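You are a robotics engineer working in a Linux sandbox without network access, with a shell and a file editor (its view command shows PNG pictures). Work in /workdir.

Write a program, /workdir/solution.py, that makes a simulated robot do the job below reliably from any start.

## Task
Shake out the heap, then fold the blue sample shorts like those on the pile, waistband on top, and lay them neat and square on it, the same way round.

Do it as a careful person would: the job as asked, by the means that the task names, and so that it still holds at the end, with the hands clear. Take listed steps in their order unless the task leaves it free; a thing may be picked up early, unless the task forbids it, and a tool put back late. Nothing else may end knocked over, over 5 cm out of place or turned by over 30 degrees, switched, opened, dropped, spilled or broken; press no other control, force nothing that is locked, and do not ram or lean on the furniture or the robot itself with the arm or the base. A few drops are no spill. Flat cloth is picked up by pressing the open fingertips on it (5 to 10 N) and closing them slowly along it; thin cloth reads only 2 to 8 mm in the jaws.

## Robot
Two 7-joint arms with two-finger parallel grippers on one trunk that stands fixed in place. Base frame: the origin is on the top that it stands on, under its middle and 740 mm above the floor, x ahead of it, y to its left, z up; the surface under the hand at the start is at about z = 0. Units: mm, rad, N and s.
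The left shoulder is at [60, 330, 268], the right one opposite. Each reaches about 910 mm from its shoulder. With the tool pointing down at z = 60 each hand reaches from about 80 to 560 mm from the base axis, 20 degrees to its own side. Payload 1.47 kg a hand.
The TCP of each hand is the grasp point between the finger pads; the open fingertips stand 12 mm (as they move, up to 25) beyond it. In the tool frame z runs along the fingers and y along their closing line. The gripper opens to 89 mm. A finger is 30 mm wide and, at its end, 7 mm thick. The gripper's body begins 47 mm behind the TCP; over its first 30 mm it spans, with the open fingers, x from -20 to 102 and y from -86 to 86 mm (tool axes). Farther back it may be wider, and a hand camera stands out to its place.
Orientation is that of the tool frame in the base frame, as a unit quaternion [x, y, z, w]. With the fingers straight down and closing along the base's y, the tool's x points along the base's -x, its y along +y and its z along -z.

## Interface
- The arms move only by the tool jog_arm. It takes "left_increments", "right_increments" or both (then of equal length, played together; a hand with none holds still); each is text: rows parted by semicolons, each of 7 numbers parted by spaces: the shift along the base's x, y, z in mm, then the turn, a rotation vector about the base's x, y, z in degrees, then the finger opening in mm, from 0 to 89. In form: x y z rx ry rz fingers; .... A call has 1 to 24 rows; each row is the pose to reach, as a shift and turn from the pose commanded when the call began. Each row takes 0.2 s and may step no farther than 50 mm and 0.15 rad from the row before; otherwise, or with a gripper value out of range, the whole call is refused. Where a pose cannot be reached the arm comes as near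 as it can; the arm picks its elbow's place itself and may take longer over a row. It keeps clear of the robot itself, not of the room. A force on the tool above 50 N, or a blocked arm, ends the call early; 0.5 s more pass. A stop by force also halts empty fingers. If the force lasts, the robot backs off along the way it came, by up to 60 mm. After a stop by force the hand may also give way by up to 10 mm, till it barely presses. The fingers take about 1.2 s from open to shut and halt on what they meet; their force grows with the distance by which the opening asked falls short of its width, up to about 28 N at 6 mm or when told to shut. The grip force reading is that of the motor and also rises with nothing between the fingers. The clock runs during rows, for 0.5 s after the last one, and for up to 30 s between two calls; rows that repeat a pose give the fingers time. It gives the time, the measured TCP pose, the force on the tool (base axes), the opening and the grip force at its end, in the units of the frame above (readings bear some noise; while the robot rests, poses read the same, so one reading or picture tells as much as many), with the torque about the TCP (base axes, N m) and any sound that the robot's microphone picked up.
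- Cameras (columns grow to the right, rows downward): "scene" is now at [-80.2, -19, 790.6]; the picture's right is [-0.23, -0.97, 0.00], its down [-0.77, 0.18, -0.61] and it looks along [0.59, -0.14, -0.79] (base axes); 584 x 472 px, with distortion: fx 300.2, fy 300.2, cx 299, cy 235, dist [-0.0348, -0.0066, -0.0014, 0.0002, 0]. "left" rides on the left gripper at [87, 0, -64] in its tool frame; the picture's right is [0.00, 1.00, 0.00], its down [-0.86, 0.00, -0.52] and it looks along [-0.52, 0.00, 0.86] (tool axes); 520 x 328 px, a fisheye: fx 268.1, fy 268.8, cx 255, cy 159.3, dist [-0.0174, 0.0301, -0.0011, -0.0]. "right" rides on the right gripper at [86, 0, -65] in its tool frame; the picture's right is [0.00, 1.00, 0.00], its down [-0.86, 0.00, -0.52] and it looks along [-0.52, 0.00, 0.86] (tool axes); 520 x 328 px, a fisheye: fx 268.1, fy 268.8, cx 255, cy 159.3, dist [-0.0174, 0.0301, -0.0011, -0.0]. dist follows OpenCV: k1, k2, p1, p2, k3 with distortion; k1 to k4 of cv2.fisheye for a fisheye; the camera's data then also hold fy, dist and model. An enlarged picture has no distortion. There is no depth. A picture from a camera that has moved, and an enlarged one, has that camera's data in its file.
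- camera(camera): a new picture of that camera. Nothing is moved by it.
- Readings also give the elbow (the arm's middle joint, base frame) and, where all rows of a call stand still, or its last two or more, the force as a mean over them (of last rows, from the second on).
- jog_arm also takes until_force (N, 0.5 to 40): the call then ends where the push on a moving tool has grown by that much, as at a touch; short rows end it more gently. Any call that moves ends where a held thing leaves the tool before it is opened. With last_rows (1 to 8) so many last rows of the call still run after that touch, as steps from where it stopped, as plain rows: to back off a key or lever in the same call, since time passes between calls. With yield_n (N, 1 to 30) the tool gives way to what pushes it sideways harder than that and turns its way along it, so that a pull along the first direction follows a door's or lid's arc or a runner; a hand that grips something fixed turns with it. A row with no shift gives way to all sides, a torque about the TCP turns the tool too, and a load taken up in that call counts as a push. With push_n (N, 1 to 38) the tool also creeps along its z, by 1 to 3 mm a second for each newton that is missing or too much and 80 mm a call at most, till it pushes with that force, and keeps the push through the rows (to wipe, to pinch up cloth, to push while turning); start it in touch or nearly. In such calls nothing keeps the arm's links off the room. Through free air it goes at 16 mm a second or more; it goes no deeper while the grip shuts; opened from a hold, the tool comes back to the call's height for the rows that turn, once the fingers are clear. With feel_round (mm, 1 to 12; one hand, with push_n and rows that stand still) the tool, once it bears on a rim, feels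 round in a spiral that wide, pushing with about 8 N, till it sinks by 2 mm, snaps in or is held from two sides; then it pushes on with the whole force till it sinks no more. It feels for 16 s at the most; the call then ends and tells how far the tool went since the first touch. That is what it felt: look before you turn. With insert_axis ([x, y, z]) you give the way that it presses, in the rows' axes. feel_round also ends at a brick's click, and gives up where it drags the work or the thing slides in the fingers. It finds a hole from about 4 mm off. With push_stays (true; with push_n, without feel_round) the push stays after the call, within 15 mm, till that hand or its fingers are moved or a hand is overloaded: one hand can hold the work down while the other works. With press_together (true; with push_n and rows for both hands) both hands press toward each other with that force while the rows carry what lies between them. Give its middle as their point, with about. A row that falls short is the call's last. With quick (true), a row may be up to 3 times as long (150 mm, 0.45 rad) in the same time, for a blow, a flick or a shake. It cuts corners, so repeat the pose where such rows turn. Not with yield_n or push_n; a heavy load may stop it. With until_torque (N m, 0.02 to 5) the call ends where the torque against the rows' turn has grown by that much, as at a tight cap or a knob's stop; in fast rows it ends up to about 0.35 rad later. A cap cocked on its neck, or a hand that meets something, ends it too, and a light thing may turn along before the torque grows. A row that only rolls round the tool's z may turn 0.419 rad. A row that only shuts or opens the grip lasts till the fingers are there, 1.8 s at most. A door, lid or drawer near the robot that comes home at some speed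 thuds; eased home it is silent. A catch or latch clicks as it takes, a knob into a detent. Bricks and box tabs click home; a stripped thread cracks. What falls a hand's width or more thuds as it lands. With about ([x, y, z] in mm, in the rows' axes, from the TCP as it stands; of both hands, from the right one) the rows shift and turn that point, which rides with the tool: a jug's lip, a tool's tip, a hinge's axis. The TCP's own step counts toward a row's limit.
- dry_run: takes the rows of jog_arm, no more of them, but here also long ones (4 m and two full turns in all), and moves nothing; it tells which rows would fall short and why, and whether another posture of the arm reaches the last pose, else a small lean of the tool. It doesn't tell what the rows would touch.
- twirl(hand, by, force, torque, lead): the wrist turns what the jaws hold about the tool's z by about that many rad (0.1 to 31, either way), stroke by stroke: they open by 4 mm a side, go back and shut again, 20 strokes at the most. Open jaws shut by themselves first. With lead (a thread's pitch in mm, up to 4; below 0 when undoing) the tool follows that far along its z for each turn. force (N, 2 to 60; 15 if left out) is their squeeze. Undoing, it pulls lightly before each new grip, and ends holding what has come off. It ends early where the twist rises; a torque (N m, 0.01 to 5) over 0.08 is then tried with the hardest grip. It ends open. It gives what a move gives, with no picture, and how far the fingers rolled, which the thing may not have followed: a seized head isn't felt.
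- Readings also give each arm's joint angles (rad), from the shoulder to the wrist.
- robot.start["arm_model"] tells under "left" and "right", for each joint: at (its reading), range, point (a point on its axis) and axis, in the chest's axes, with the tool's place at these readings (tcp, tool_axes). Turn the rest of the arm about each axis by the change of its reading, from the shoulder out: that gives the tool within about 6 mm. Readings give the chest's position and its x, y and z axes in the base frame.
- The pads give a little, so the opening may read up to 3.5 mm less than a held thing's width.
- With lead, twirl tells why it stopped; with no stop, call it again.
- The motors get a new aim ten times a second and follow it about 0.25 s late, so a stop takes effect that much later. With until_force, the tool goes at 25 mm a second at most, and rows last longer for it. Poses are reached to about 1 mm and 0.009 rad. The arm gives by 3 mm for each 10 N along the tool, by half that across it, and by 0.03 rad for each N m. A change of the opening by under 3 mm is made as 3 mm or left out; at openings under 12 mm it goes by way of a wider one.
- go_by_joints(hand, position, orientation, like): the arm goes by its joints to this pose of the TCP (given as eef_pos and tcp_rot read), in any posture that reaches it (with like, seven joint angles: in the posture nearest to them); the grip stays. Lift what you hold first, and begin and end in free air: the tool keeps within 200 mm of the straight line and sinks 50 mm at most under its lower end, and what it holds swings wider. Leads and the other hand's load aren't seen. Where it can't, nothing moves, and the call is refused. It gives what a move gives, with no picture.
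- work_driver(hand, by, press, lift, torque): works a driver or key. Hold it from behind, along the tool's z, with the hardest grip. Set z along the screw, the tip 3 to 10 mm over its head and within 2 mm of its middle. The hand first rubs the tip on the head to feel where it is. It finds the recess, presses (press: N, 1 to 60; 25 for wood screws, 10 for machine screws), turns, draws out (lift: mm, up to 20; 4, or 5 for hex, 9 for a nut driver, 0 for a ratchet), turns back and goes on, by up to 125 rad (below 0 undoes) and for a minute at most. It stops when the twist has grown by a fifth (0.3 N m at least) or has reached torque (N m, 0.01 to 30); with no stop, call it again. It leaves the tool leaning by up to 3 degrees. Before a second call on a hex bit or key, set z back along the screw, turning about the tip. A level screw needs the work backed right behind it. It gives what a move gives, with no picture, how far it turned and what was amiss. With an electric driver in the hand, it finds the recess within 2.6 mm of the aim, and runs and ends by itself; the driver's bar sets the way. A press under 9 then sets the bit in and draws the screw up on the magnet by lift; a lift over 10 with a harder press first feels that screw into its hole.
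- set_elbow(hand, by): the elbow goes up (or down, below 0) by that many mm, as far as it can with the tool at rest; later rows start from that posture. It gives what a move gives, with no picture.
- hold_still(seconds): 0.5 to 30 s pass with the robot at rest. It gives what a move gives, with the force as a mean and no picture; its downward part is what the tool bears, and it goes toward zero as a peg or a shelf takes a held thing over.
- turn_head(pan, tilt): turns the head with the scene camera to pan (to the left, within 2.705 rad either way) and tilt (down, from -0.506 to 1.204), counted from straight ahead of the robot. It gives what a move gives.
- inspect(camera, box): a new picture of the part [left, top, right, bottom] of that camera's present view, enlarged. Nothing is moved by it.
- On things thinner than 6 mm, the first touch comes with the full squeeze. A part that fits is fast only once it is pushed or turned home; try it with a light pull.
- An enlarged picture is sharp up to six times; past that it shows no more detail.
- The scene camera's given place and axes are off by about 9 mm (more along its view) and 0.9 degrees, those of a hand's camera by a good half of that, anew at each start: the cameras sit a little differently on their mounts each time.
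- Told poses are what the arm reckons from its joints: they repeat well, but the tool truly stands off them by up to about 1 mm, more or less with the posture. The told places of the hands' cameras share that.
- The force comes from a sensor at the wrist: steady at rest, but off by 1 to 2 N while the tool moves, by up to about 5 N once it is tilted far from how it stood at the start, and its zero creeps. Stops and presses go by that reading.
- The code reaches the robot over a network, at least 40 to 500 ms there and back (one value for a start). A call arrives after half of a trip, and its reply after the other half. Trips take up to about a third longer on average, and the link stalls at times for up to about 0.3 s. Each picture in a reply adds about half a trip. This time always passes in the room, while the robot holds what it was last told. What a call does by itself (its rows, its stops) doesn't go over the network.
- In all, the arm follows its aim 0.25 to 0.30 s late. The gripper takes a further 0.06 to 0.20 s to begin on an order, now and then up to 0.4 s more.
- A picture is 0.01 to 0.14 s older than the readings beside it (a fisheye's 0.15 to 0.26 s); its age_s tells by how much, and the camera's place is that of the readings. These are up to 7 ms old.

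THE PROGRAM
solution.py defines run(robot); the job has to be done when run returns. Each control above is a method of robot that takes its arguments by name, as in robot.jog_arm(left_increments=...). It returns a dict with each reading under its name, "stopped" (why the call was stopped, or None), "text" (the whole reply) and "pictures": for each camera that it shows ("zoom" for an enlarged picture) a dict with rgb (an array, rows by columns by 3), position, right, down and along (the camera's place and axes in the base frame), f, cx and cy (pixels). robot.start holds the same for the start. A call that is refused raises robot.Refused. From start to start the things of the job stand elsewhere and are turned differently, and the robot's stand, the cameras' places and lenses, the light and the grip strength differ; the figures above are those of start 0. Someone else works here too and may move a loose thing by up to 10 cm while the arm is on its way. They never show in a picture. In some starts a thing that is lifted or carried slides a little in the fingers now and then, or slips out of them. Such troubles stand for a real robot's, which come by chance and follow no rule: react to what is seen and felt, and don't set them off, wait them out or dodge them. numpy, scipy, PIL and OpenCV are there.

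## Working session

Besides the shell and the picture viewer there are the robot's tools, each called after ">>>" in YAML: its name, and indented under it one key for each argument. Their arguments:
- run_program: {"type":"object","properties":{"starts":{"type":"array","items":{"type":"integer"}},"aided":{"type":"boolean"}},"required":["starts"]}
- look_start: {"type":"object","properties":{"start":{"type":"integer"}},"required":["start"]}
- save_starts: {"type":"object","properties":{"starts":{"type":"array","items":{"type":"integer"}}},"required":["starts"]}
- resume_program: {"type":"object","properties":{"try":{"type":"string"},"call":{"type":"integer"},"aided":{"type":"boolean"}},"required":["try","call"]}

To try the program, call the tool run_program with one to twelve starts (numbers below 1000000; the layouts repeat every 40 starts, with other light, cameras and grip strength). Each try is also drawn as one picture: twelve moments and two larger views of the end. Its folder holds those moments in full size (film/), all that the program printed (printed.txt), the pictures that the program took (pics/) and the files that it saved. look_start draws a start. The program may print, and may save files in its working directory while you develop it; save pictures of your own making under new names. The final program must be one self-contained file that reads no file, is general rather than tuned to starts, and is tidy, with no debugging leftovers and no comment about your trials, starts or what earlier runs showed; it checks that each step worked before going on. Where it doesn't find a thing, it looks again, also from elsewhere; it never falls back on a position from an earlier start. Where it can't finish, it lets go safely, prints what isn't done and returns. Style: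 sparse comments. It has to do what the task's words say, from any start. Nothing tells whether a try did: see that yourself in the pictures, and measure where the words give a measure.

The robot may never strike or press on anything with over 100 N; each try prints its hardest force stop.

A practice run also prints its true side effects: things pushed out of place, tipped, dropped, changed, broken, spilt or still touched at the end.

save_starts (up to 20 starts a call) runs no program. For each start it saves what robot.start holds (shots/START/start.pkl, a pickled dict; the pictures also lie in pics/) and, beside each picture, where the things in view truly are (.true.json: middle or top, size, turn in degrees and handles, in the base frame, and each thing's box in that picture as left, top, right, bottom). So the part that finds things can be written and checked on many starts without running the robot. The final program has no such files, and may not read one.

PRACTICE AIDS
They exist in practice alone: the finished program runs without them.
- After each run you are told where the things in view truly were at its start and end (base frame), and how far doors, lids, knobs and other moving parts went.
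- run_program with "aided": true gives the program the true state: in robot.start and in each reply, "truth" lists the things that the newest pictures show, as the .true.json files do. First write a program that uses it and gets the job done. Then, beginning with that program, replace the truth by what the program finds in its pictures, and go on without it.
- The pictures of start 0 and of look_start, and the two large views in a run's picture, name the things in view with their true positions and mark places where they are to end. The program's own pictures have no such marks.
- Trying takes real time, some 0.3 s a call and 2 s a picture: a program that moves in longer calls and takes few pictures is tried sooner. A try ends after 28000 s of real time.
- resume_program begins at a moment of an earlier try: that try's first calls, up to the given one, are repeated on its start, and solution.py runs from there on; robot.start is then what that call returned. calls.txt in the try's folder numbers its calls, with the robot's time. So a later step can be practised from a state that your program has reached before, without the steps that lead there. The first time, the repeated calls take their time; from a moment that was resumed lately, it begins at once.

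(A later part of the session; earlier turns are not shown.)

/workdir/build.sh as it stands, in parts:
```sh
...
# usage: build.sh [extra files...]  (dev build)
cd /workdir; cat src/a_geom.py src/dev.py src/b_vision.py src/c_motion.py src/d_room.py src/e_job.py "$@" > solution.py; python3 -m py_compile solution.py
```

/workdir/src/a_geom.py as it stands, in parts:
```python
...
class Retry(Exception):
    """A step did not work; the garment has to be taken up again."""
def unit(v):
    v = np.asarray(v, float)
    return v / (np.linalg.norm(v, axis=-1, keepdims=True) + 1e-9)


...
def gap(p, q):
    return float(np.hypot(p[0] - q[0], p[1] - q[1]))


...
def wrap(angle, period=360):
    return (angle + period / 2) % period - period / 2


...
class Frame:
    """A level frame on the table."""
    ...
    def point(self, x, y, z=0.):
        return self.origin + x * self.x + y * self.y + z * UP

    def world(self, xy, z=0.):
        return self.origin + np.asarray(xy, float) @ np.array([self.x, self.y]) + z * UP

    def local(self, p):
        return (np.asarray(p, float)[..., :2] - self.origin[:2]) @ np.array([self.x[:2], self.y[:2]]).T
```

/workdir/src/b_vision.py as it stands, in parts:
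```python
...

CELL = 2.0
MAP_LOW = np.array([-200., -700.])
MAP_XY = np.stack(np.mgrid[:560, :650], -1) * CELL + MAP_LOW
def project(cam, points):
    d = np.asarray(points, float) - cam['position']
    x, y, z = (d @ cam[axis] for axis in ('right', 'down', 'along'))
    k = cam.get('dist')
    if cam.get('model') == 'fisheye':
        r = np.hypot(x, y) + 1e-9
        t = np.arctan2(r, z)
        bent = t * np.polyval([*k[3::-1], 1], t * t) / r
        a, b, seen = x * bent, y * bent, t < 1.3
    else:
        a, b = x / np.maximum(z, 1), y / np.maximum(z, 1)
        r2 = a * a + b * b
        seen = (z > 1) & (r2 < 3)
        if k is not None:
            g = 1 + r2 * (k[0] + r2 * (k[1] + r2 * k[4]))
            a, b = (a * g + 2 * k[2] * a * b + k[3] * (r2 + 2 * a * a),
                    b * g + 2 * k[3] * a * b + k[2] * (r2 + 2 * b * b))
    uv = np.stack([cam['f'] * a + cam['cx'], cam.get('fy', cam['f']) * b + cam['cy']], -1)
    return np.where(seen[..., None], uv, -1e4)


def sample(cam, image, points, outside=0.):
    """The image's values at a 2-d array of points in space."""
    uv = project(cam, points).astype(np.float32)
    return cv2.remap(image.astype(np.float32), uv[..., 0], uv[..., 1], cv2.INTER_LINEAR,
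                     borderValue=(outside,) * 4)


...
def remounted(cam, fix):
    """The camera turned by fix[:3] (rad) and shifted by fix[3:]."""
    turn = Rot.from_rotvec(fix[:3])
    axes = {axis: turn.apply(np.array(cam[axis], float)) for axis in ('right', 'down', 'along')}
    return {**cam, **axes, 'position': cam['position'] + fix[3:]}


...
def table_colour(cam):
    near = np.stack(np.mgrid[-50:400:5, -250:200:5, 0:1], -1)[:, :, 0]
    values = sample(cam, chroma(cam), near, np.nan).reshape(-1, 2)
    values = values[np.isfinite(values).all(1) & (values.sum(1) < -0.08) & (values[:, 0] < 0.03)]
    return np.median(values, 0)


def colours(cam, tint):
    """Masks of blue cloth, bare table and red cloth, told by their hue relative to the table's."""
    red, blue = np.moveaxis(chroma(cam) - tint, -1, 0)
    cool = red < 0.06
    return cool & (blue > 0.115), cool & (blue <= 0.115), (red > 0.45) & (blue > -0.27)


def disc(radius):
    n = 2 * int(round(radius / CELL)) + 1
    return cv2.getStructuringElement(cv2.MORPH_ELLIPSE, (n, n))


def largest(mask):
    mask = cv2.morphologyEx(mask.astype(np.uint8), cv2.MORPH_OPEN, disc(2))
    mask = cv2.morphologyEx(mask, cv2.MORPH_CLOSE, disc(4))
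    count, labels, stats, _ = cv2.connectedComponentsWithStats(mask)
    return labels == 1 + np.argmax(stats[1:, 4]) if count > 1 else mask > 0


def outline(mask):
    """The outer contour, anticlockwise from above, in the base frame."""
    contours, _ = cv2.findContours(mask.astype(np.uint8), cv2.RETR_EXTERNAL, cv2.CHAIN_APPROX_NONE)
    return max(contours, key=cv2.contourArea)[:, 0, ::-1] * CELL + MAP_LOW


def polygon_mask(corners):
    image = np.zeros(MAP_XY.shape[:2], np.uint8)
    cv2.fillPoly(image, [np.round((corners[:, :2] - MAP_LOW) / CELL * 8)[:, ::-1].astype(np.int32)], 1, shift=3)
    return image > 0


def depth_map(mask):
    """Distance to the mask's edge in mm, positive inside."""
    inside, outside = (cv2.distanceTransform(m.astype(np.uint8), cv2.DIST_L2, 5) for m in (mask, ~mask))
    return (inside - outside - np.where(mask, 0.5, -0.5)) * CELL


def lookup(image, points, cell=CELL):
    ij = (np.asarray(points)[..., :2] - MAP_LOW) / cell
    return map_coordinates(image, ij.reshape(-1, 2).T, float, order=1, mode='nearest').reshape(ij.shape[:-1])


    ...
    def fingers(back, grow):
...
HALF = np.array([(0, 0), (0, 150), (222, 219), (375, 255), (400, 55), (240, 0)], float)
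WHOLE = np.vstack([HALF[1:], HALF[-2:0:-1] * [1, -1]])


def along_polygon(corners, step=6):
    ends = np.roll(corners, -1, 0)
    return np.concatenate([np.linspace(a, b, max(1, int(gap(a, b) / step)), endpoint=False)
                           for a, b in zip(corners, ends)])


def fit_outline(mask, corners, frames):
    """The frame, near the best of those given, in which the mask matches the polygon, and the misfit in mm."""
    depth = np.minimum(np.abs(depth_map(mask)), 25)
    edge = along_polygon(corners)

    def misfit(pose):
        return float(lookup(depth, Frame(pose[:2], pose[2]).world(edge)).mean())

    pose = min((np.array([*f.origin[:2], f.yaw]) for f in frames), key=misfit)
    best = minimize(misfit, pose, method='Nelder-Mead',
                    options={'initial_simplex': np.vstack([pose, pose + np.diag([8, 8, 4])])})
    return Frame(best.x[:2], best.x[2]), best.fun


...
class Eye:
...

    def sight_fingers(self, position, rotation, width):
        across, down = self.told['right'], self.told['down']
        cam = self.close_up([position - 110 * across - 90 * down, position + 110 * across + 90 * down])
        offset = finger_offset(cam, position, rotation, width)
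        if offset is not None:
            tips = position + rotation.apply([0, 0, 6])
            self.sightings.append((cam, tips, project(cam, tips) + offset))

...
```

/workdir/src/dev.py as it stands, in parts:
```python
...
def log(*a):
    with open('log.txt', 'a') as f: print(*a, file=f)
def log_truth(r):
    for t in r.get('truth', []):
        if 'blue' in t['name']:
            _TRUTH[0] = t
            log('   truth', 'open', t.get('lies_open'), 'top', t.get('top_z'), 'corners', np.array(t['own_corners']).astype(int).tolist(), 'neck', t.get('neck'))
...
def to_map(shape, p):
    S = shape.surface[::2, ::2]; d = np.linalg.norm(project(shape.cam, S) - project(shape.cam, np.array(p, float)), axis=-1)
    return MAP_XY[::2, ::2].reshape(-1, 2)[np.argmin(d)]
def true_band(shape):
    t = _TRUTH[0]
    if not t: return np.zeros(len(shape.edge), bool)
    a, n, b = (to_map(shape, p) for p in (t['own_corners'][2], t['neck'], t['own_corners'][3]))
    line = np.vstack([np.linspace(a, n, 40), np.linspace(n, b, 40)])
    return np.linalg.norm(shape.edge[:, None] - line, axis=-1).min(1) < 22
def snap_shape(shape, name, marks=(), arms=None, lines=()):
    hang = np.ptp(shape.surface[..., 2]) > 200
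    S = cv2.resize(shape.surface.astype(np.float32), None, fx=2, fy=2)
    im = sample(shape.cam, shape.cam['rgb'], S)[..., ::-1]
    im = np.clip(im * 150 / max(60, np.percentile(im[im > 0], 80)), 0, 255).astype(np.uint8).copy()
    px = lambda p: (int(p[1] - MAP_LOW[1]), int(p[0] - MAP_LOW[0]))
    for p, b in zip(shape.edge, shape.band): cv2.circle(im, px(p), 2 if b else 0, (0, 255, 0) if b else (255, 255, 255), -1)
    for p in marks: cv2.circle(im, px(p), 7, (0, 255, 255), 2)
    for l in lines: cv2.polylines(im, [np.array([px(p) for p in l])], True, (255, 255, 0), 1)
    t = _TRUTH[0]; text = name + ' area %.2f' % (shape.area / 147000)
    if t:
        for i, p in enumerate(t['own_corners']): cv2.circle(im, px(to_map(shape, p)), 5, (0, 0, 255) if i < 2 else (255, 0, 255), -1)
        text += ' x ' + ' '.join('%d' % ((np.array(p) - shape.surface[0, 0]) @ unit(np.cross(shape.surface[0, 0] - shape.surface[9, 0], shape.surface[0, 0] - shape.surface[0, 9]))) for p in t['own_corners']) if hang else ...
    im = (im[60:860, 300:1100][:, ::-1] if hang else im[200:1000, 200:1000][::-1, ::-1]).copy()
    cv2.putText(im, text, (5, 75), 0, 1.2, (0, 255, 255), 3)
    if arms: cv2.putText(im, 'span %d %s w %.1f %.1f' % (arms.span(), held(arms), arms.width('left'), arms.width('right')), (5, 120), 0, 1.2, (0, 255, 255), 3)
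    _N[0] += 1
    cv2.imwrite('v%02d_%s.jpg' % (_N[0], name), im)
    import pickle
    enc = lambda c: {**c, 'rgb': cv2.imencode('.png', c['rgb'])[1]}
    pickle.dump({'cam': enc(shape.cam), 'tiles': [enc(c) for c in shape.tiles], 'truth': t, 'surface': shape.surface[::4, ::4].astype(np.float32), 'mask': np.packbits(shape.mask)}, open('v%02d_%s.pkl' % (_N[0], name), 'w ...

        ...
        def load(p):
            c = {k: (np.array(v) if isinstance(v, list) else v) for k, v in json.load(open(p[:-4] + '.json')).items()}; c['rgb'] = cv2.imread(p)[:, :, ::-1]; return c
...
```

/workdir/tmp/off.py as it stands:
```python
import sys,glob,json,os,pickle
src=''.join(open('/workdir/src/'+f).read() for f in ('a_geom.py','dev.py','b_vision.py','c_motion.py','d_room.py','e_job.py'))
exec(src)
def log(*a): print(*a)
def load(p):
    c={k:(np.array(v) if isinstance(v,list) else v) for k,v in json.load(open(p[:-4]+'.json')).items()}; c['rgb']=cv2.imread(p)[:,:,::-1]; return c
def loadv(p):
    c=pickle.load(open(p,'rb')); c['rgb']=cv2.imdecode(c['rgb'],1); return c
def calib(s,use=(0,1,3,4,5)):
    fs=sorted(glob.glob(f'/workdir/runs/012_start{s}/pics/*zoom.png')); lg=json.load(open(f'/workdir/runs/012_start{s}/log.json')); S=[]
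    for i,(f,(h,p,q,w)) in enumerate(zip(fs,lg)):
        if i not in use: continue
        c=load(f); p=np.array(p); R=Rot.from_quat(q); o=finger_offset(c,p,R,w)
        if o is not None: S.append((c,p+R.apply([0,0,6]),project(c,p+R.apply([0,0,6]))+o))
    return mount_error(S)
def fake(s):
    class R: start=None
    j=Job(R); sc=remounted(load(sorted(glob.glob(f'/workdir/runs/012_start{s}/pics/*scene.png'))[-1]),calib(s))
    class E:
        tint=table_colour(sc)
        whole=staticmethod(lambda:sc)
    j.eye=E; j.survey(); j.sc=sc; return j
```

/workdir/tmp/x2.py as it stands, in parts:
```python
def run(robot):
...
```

View /workdir/tmp/a.jpg

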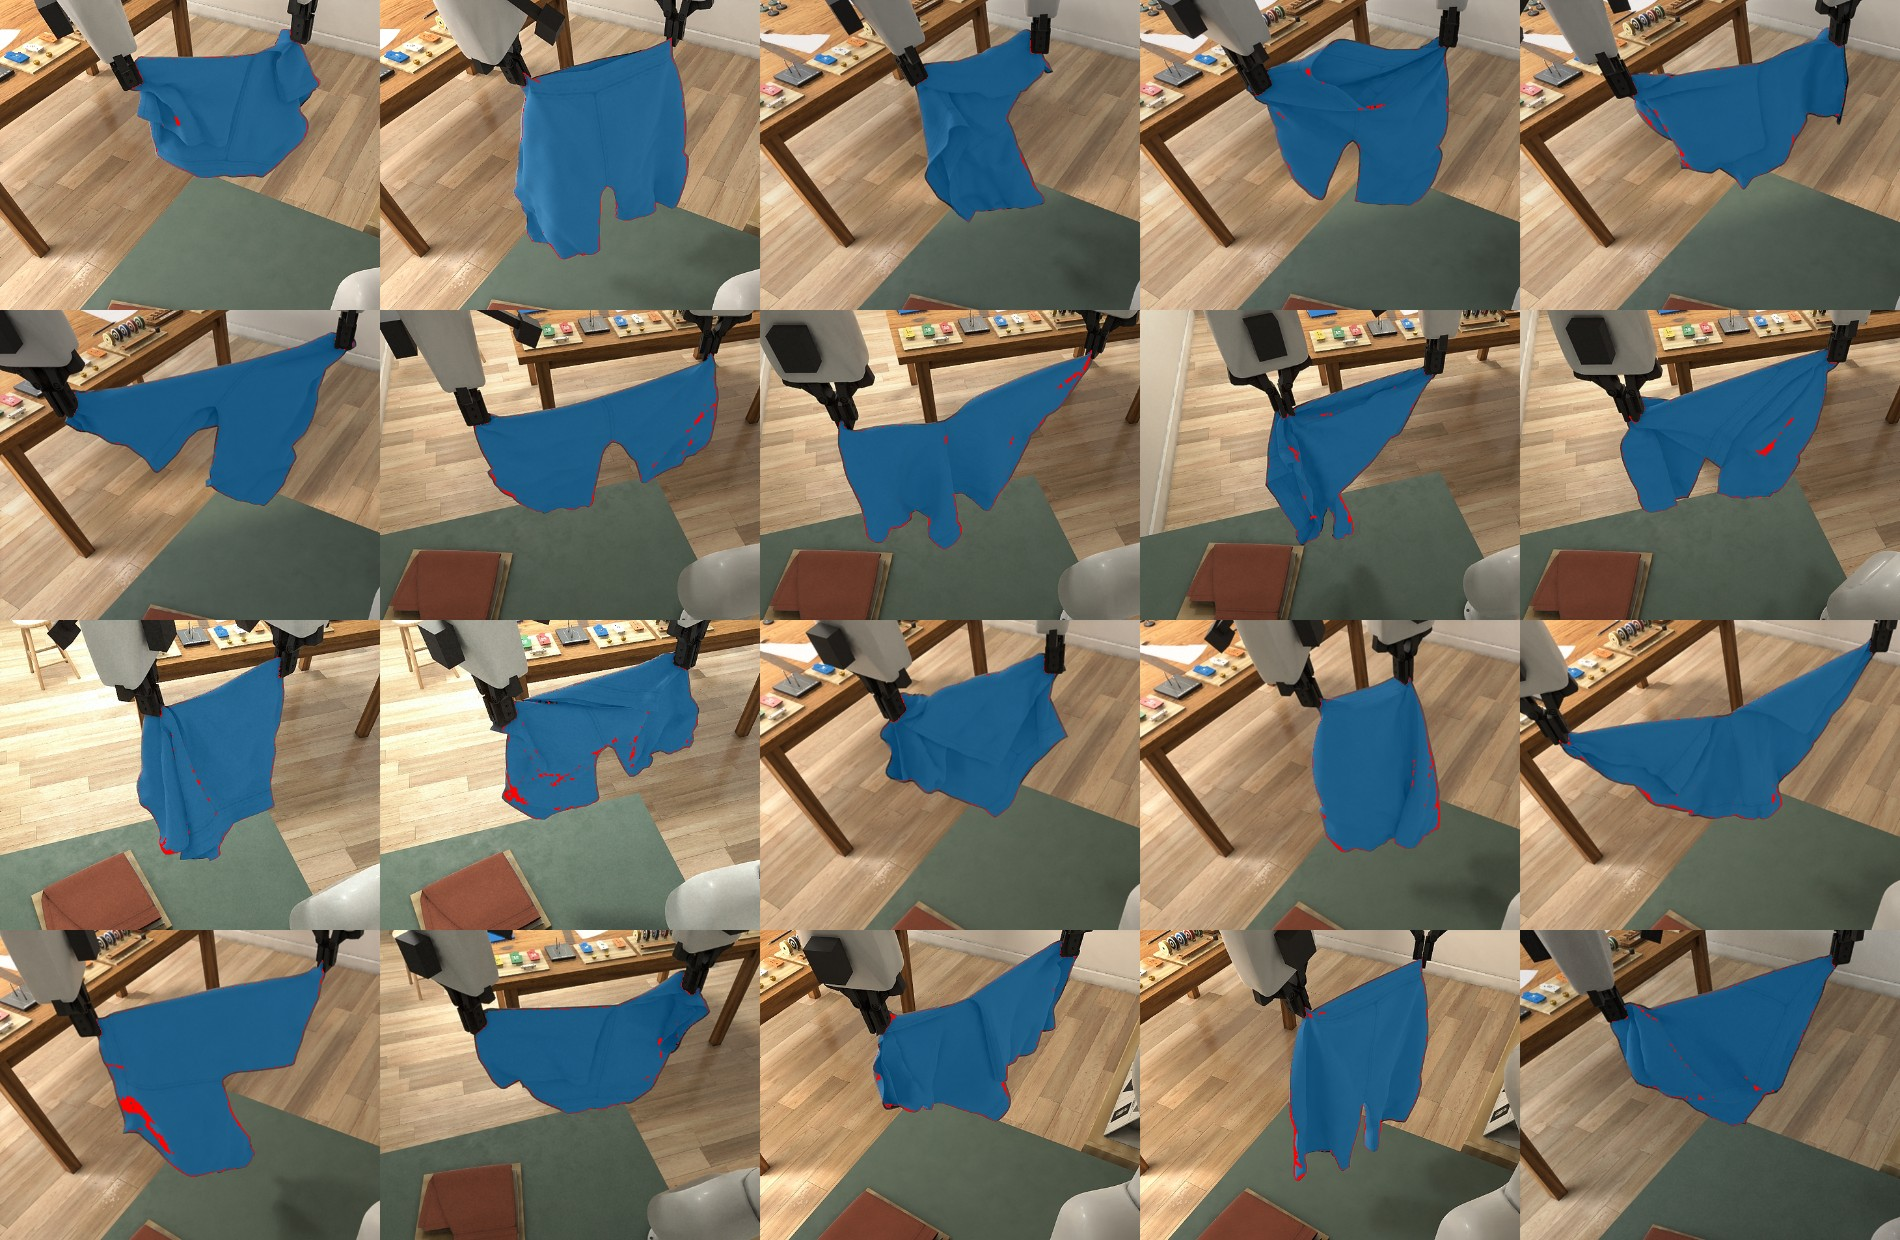

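```bash
cd /workdir; python3 - <<'E'
s=open('src/b_vision.py').read()
head=s[:s.index('def fit_outline')]
body='''def fit_outline(mask, corners, frames, hidden=None):
    """The frame, near the best of those given, in which the mask matches the polygon, and the misfit in mm."""
    depth = np.minimum(np.abs(depth_map(mask)), 25)
    if hidden is not None:
        depth[depth_map(hidden) > -8] = 6
    edge = along_polygon(corners)

    def misfit(pose):
        return float(lookup(depth, Frame(pose[:2], pose[2]).world(edge)).mean())

    pose = min((np.array([*f.origin[:2], f.yaw]) for f in frames), key=misfit)
    best = minimize(misfit, pose, method='Nelder-Mead',
                    options={'initial_simplex': np.vstack([pose, pose + np.diag([8, 8, 4])])})
    return Frame(best.x[:2], best.x[2]), best.fun


def frames_over(mask, corners, yaws):
    """Frames that put the polygon's middle on that of the mask."""
    middle, own = MAP_XY[mask].mean(0), MAP_XY[polygon_mask(corners)].mean(0)
    return [Frame(middle - Frame((0, 0), yaw).world(own)[:2], yaw) for yaw in yaws]


class Stitches:
    """The cloth's surface at FINE mm a pixel, for finding the thin dark lines of its seams."""

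    def __init__(self, tiles, surface, mask):
        low, high = np.argwhere(mask).min(0), np.argwhere(mask).max(0) + 1

        def refined(image):
            part = image[low[0]:high[0], low[1]:high[1]].astype(np.float32)
            return cv2.resize(part, None, fx=CELL / FINE, fy=CELL / FINE)

        points, self.inside = refined(surface), refined(depth_map(mask) > 3)
        self.corner = MAP_LOW + low * CELL - (CELL - FINE) / 2
        self.grey, best = np.zeros((2, *self.inside.shape), np.float32)
        for cam in tiles:
            grey = np.log(cam['rgb'].sum(-1, dtype=np.float32) + 10)
            value = sample(cam, grey - cv2.GaussianBlur(grey, (0, 0), 12), points)
            uv = project(cam, points)
            border = np.minimum(uv, grey.shape[::-1] - uv).min(-1)
            self.grey, best = np.where(border > best, value, self.grey), np.maximum(border, best)

    def lines(self, frame, low, size):
        """Over a rectangle of the frame: how dark the lines along its y are, and how steep the shading across them."""
        offset = (frame.point(*low)[:2] - self.corner) / FINE
        warp = np.column_stack([frame.y[:2], frame.x[:2], offset])[::-1]
        grey, inside = (cv2.warpAffine(image, warp, (int(size[1] / FINE), int(size[0] / FINE)),
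                                       flags=cv2.INTER_LINEAR | cv2.WARP_INVERSE_MAP)
                        for image in (self.grey, self.inside))
        grey = cv2.GaussianBlur(grey, (0, 0), sigmaX=6 / FINE, sigmaY=1)
        before, after = np.roll(grey, 3, 0), np.roll(grey, -3, 0)
        return np.clip(np.minimum(before, after) - grey, 0, 0.05) * inside, np.abs(after - before)

    def waistband(self):
        """Points of the waistband's edge, told by a single seam beside a double one, and their outward ways."""
        size = np.hypot(*self.grey.shape) * FINE
        middle = self.corner + np.array(self.grey.shape) * FINE / 2
        points, outward = [], []
        for yaw in range(0, 180, 10):
            frame = Frame(middle, yaw)
            dip, slope = (image[:, ::5] for image in self.lines(frame, (-size / 2,) * 2, (size,) * 2))
            wide = maximum_filter1d(dip, 3, axis=0)
            for scale in np.outer((1, -1), (0.72, 0.86, 1, 1.15)).ravel():
                second, between, single, behind = (round(mm * scale / FINE) for mm in (6, 13.5, 21, -11))
                seams = np.minimum.reduce([dip / 1.5, np.roll(wide, second, 0), 1.3 * np.roll(wide, single, 0)])
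                clutter = (0.15 * np.maximum(np.roll(slope, between, 0), np.roll(slope, behind, 0))
                           + 0.5 * np.roll(wide, between, 0))
                found = np.argwhere(seams - clutter > 0.008) * [FINE, 5 * FINE] - size / 2
                points.append(frame.world(found - [34 * scale, 0])[:, :2])
                outward.append(np.tile(-np.sign(scale) * frame.x[:2], (len(found), 1)))
        return np.vstack(points), np.vstack(outward)

    def centre_seam(self, frame):
        """The frame shifted along its y and turned so that its x runs on the centre seam, or None."""
        best = (0.006, None)
        for turn in range(-16, 17, 2):
            across = Frame(frame.origin, frame.yaw + turn + 90)
            dip = self.lines(across, (-50, -150), (100, 100))[0]
            dip = np.minimum(*(half.mean(1) for half in np.array_split(dip, 2, axis=1)))
            if dip.max() > best[0]:
                best = dip.max(), Frame(across.point(np.argmax(dip) * FINE - 50, 0), frame.yaw + turn)
        log('seam', round(best[0], 4), best[1] and frame.local(best[1].origin))  # DEV
        return best[1]


class Shape:
    """The blue cloth on a surface, which is given as the point in space for each map cell."""

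    def __init__(self, mask, surface, tiles):
        self.mask, self.cells, self.edge = mask, MAP_XY[mask], outline(mask)
        self.share = len(self.cells) * CELL ** 2 / OPEN_AREA
        round_ = disc(36).astype(np.float32)
        kernels = (round_, *(round_ * (np.indices(round_.shape) - len(round_) // 2)))
        fill, *pull = (lookup(cv2.filter2D(mask.astype(np.float32), -1, (k / round_.sum()).astype(np.float32)),
                              self.edge) for k in kernels)
        self.fill, self.inward = fill, unit(np.column_stack(pull))
        self.corners = np.nonzero((fill == minimum_filter1d(fill, 31, mode='wrap')) & (fill < 0.43))[0]
        self.stitches = Stitches(tiles, surface, mask)
        self.waist, outward = self.stitches.waistband()
        votes = (np.linalg.norm(self.edge[:, None] - self.waist, axis=-1) < 18) & (self.inward @ outward.T < -0.3)
        self.band = votes.sum(1) >= 7
        self.surface, self.tiles = surface, tiles  # DEV

    def corner(self, near, reach=45):
        """The sharpest place on the outline within reach of a point."""
        distance = np.linalg.norm(self.edge - near[:2], axis=1)
        if distance.min() > reach:
            raise Retry('a corner is not where it should be')
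        return self.edge[np.argmin(self.fill + distance / 1000 + (distance > reach))]

    def crossing(self, frame, y):
        """The least x at which the cloth lies on a line of the frame."""
        xs = np.arange(-60., 100.)
        return xs[np.argmax(lookup(self.mask, frame.world(np.column_stack([xs, np.full(len(xs), y)]))) > 0.5)]

    def waistband(self):
        """Places on the outline of the two ends of the longest stretch of waistband, anticlockwise, or None."""
        band = minimum_filter1d(maximum_filter1d(self.band, 41, mode='wrap'), 41, mode='wrap')
        count = len(band)
        starts = np.nonzero(band & ~np.roll(band, 1))[0]
        runs = [(s, s + np.argmin(np.roll(band, -s)) - 1) for s in starts]
        first, last = max(runs, key=lambda run: run[1] - run[0], default=(0, 0))
        if last - first < 25:
            return None
        ends = []
        for end, side in ((first, -1), (last, 1)):
            beyond = side * wrap(self.corners - end, count)
            cost = np.where((beyond > -20) & (beyond < 36), self.fill[self.corners] + np.abs(beyond) / 300, 9)
            ends.append(self.corners[np.argmin(cost)] if len(cost) and cost.min() < 9 else end % count)
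        return ends

    def inner_hems(self, frame):
        """The inner hem corners of the left and the right leg; the same point twice where the legs touch."""
        x, y = frame.local(self.edge).T
        middle = np.nonzero((x > 170) & (np.abs(y) < 60))[0]
        if not len(middle):
            raise Retry('the legs do not lie flat')
        crotch = middle[np.argmin(x[middle])]
        if self.fill[crotch] < 0.57:
            crotch = middle[np.argmin(np.abs(y[middle]))]
            return self.edge[[crotch, crotch]]
        walks = ((crotch + side * np.arange(100)) % len(x) for side in (1, -1))
        return np.array([self.edge[walk[np.argmax(x[walk] - side * y[walk])]] for walk, side in zip(walks, (1, -1))])

    def pairs(self, least_waist, avoid=None, favour=None):
        """Pairs of places on the outline and how little each promises as a hold that opens the cloth."""
        spots = np.union1d(self.corners, np.arange(0, len(self.edge), 12))
        first, second = (spots[k].ravel() for k in np.indices((len(spots),) * 2))
        a, b = self.edge[first], self.edge[second]
        length = np.linalg.norm(b - a, axis=1)
        normal = unit(b - a) @ [[0, 1], [-1, 0]]
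        side = self.cells[::40] @ normal.T - (a * normal).sum(1)
        flap = np.minimum((side > 10).mean(0), (side < -10).mean(0))
        notch = np.maximum(0, -lookup(depth_map(self.mask), np.linspace(a, b, 9))).mean(0)
        cost = (np.abs(390 - length) / 4 + np.maximum(0, 190 - length) * 10 + 150 * flap + 2 * notch
                + 250 * (np.maximum(self.fill[first], 0.29) + np.maximum(self.fill[second], 0.29) - 0.58))
        for pair, surcharge in ((avoid, 100), (favour, -25)):
            if pair is not None:
                near = [np.linalg.norm(p[:, None] - pair, axis=-1).min(1) < 80 for p in (a, b)]
                cost += surcharge * (near[0] & near[1])
        ends = self.waistband()
        if ends:
            cost -= 20 * (np.isin(first, ends) != np.isin(second, ends))
        if ends and least_waist < gap(*self.edge[ends]) < 350:
            first, second = np.append(first, ends), np.append(second, ends[::-1])
            cost = np.append(cost, [-gap(*self.edge[ends]) / 2] * 2)
        return np.column_stack([first, second]), cost


class Eye:
    """The head camera, corrected by where it sees the robot's own fingers."""

    def __init__(self, robot):
        self.robot, self.fix, self.sightings, self.told = robot, np.zeros(6), [], None
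        self.turn(*GAZES[0])
        self.tint = table_colour(self.told)

    def turn(self, pan, tilt):
        self.robot.turn_head(pan=pan, tilt=tilt)
        before, self.told = self.told, self.robot.camera(camera='scene')['pictures']['scene']
        if before:
            old, new = (np.array([cam[axis] for axis in AXES]) for cam in (before, self.told))
            self.fix = (self.fix.reshape(2, 3) @ old.T @ new).ravel()

    def whole(self):
        return remounted(self.robot.camera(camera='scene')['pictures']['scene'], self.fix)

    def close_up(self, points, margin=0):
        uv = project(remounted(self.told, self.fix), points)
        size = np.array(self.told['rgb'].shape[1::-1]) - 1
        low = np.clip(uv.min(0) - margin, 0, size - 40)
        high = np.clip(uv.max(0) + margin, low + 40, size)
        reply = self.robot.inspect(camera='scene', box=[int(v) for v in (*low, *high)])
        log_truth(reply)  # DEV
        return remounted(reply['pictures']['zoom'], self.fix)

    def tiles(self, points, zoom=4.5):
        """Close-ups that between them show the points."""
        cam = remounted(self.told, self.fix)
        uv = project(cam, points)
        low, size = uv.min(0), np.ptp(uv, axis=0) + 1
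        counts = np.ceil(size * zoom / cam['rgb'].shape[1::-1])
        tile = ((uv - low) / size * counts).astype(int)
        return [self.close_up(points[(tile == t).all(1)], 5) for t in np.unique(tile, axis=0)]

    def shape(self, surface, allowed):
        """The blue cloth within the allowed part of the map, or None."""
        cam = self.close_up(surface[::10, ::10][allowed[::10, ::10]])
        mask = largest((sample(cam, colours(cam, self.tint)[0], surface) > 0.5) & allowed)
        if mask.sum() * CELL ** 2 < 0.06 * OPEN_AREA:
            return None
        Shape.cam = cam  # DEV
        return Shape(mask, surface, self.tiles(surface[mask][::20]))

'''
tail=s[s.index('    def sight_fingers'):]
head=head.replace("CELL = 2.0\n","CELL, FINE = 2.0, 0.8\nAXES = ('right', 'down', 'along')\nGAZES = ((-0.3, 0.98), (-0.65, 0.95), (0.25, 0.98))\n")
head=head.replace("for axis in ('right', 'down', 'along'))","for axis in AXES)").replace("for axis in ('right', 'down', 'along')}","for axis in AXES}")
head=head.replace("WHOLE = np.vstack([HALF[1:], HALF[-2:0:-1] * [1, -1]])\n","WHOLE = np.vstack([HALF[1:], HALF[-2:0:-1] * [1, -1]])\nOPEN_AREA = 147000.\n")
open('src/b_vision.py','w').write(head+body+tail)

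s=open('src/dev.py').read()
s=s.replace("shape.area / 147000","shape.share")
a=s.index('def true_band'); b=s.index('def snap_shape')
s=s[:a]+s[b:]
s=s.replace("    for p in marks:","    for p in shape.waist: cv2.circle(im, px(p), 1, (0, 160, 0), -1)\n    for p in marks:")
open('src/dev.py','w').write(s)
E
cat > tmp/st.py <<'E'
exec(open('/workdir/tmp/off.py').read())
dec=lambda c:{**c,'rgb':cv2.imdecode(c['rgb'],1)}
def get(f):
    d=pickle.load(open(f,'rb')); mask=np.unpackbits(d['mask'])[:560*650].reshape(560,650)>0
    S=d['surface']; ij=np.indices((560,650))/4
    surface=np.dstack([map_coordinates(S[...,k],ij,order=1,mode='nearest') for k in range(3)])
    sh=Shape(mask,surface,[dec(t) for t in d['tiles']]); sh.cam=dec(d['cam']); sh.truth=d['truth']
    return sh
if __name__=='__main__':
    for f in sorted(glob.glob('/workdir/runs/'+sys.argv[1])):
        sh=get(f); e=sh.waistband(); tr=sh.truth
        W=np.array([to_map(sh,p) for p in tr['own_corners'][2:]])
        onout=np.linalg.norm(sh.edge[:,None]-W,axis=-1).min(0)
        print(f[14:],'%.2f'%sh.share,'W gap %d'%gap(*W),'off outline',onout,'|', e and ('len %d'%gap(*sh.edge[e]), np.linalg.norm(sh.edge[e][:,None]-W,axis=-1).min(1)))
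E
python3 tmp/st.py '015_*/v*.pkl'
```

```text
015_start0/v01_lie.pkl 0.29 W gap 136 off outline [71. 14.] | None
015_start0/v02_lie.pkl 0.29 W gap 136 off outline [70. 14.] | None
015_start0/v03_hang.pkl 0.51 W gap 250 off outline [40.  2.] | ('len 265', array([55.,  2.]))
015_start0/v04_lie.pkl 0.56 W gap 269 off outline [4. 2.] | ('len 279', array([6., 4.]))
015_start0/v05_hang.pkl 1.00 W gap 280 off outline [10. 25.] | ('len 250', array([26., 10.]))
015_start0/v06_flat.pkl 0.70 W gap 289 off outline [6. 3.] | ('len 283', array([6., 3.]))
015_start1/v01_lie.pkl 0.28 W gap 24 off outline [36. 43.] | ('len 135', array([135., 148.]))
015_start1/v02_lie.pkl 0.27 W gap 24 off outline [35. 42.] | ('len 101', array([62., 77.]))
015_start1/v03_lie.pkl 0.29 W gap 141 off outline [34. 59.] | None
015_start1/v04_hang.pkl 0.49 W gap 234 off outline [53.  2.] | None
015_start1/v05_lie.pkl 0.58 W gap 240 off outline [2. 0.] | ('len 252', array([ 2., 11.]))
015_start1/v06_hang.pkl 0.66 W gap 252 off outline [ 6. 11.] | ('len 202', array([23., 32.]))
015_start1/v07_lie.pkl 0.70 W gap 224 off outline [12. 14.] | ('len 84', array([79., 12.]))
015_start1/v08_hang.pkl 0.48 W gap 264 off outline [ 2. 10.] | ('len 49', array([24., 30.]))
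015_start1/v09_lie.pkl 0.65 W gap 260 off outline [0. 6.] | ('len 307', array([  8., 130.]))
015_start1/v10_lie.pkl 0.37 W gap 177 off outline [48.  6.] | ('len 81', array([14., 76.]))
015_start1/v11_hang.pkl 0.58 W gap 246 off outline [44. 18.] | None
015_start13/v01_lie.pkl 0.28 W gap 28 off outline [36. 49.] | ('len 63', array([62., 61.]))
015_start13/v02_lie.pkl 0.38 W gap 62 off outline [48. 50.] | ('len 93', array([76., 66.]))
015_start13/v03_hang.pkl 0.70 W gap 302 off outline [24. 63.] | None
015_start13/v04_lie.pkl 0.69 W gap 293 off outline [30. 51.] | ('len 84', array([ 76., 116.]))
015_start13/v05_lie.pkl 0.72 W gap 296 off outline [30. 56.] | ('len 61', array([ 58., 118.]))
015_start13/v06_hang.pkl 0.73 W gap 138 off outline [30. 10.] | None
015_start13/v07_lie.pkl 0.58 W gap 68 off outline [ 2. 10.] | ('len 67', array([ 3., 13.]))
015_start13/v08_lie.pkl 0.36 W gap 102 off outline [54. 11.] | None
015_start13/v09_hang.pkl 0.48 W gap 213 off outline [ 6. 50.] | ('len 106', array([110., 156.]))
015_start13/v10_lie.pkl 0.67 W gap 157 off outline [ 0. 15.] | ('len 194', array([18., 29.]))
015_start13/v11_hang.pkl 0.65 W gap 227 off outline [36.  2.] | None
015_start22/v01_lie.pkl 0.29 W gap 136 off outline [50. 13.] | ('len 163', array([68., 20.]))
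015_start22/v02_lie.pkl 0.30 W gap 136 off outline [50. 15.] | ('len 189', array([58., 20.]))
015_start22/v03_lie.pkl 0.30 W gap 136 off outline [50. 16.] | ('len 195', array([57., 20.]))
015_start22/v04_hang.pkl 0.78 W gap 200 off outline [46. 35.] | None
015_start22/v05_lie.pkl 0.37 W gap 165 off outline [26. 10.] | ('len 192', array([38., 13.]))
015_start22/v06_lie.pkl 0.33 W gap 155 off outline [ 2. 11.] | None
015_start22/v07_hang.pkl 0.56 W gap 284 off outline [20. 72.] | ('len 116', array([107.,  98.]))
015_start22/v08_lie.pkl 0.81 W gap 226 off outline [ 4. 10.] | ('len 140', array([96., 13.]))
015_start25/v01_lie.pkl 0.28 W gap 48 off outline [41. 52.] | None
015_start25/v02_hang.pkl 0.49 W gap 181 off outline [13. 10.] | None
015_start25/v03_lie.pkl 0.66 W gap 237 off outline [ 6. 42.] | ('len 246', array([67., 10.]))
015_start25/v04_hang.pkl 0.74 W gap 154 off outline [21. 63.] | ('len 183', array([ 80., 143.]))
015_start25/v05_lie.pkl 0.62 W gap 168 off outline [ 3. 76.] | ('len 169', array([96.,  6.]))
015_start25/v06_hang.pkl 0.64 W gap 216 off outline [ 8. 12.] | ('len 88', array([36., 72.]))
015_start25/v07_lie.pkl 0.73 W gap 194 off outline [ 3. 38.] | ('len 171', array([48., 12.]))
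015_start25/v08_hang.pkl 0.83 W gap 207 off outline [11. 12.] | ('len 87', array([62., 29.]))
015_start25/v09_lie.pkl 0.65 W gap 222 off outline [ 2. 24.] | ('len 219', array([ 2., 34.]))
015_start25/v10_lie.pkl 0.66 W gap 208 off outline [ 2. 27.] | ('len 163', array([79., 43.]))
015_start25/v11_lie.pkl 0.66 W gap 208 off outline [ 2. 29.] | ('len 162', array([84., 44.]))
015_start3/v01_lie.pkl 0.26 W gap 136 off outline [54. 17.] | None
015_start3/v02_lie.pkl 0.37 W gap 240 off outline [44. 46.] | None
015_start3/v03_hang.pkl 0.60 W gap 237 off outline [31.  6.] | ('len 95', array([ 89., 103.]))
015_start3/v04_lie.pkl 0.59 W gap 277 off outline [2. 0.] | ('len 104', array([102.,   3.]))
015_start3/v05_lie.pkl 0.30 W gap 94 off outline [ 4. 61.] | None
015_start39/v01_lie.pkl 0.28 W gap 48 off outline [42. 49.] | None
015_start39/v02_hang.pkl 0.60 W gap 234 off outline [16.  3.] | None
015_start39/v03_lie.pkl 0.63 W gap 208 off outline [3. 9.] | ('len 208', array([18.,  6.]))
015_start39/v04_hang.pkl 0.87 W gap 236 off outline [30.  8.] | ('len 230', array([30., 20.]))
015_start39/v05_flat.pkl 0.74 W gap 261 off outline [2. 9.] | ('len 191', array([13., 79.]))
015_start5/v01_lie.pkl 0.29 W gap 130 off outline [51. 15.] | None
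015_start5/v02_hang.pkl 0.50 W gap 245 off outline [10.  6.] | ('len 79', array([13., 73.]))
015_start5/v03_lie.pkl 0.56 W gap 181 off outline [90.  6.] | None
015_start5/v04_hang.pkl 0.88 W gap 208 off outline [0. 2.] | None
015_start5/v05_lie.pkl 0.70 W gap 116 off outline [4. 7.] | None
015_start5/v06_lie.pkl 0.33 W gap 128 off outline [ 0. 33.] | None
015_start5/v07_lie.pkl 0.33 W gap 59 off outline [ 3. 30.] | None
015_start5/v08_lie.pkl 0.32 W gap 62 off outline [ 0. 24.] | None
015_start5/v09_lie.pkl 0.32 W gap 30 off outline [ 0. 27.] | None
015_start5/v10_hang.pkl 0.55 W gap 120 off outline [ 6. 11.] | None
```

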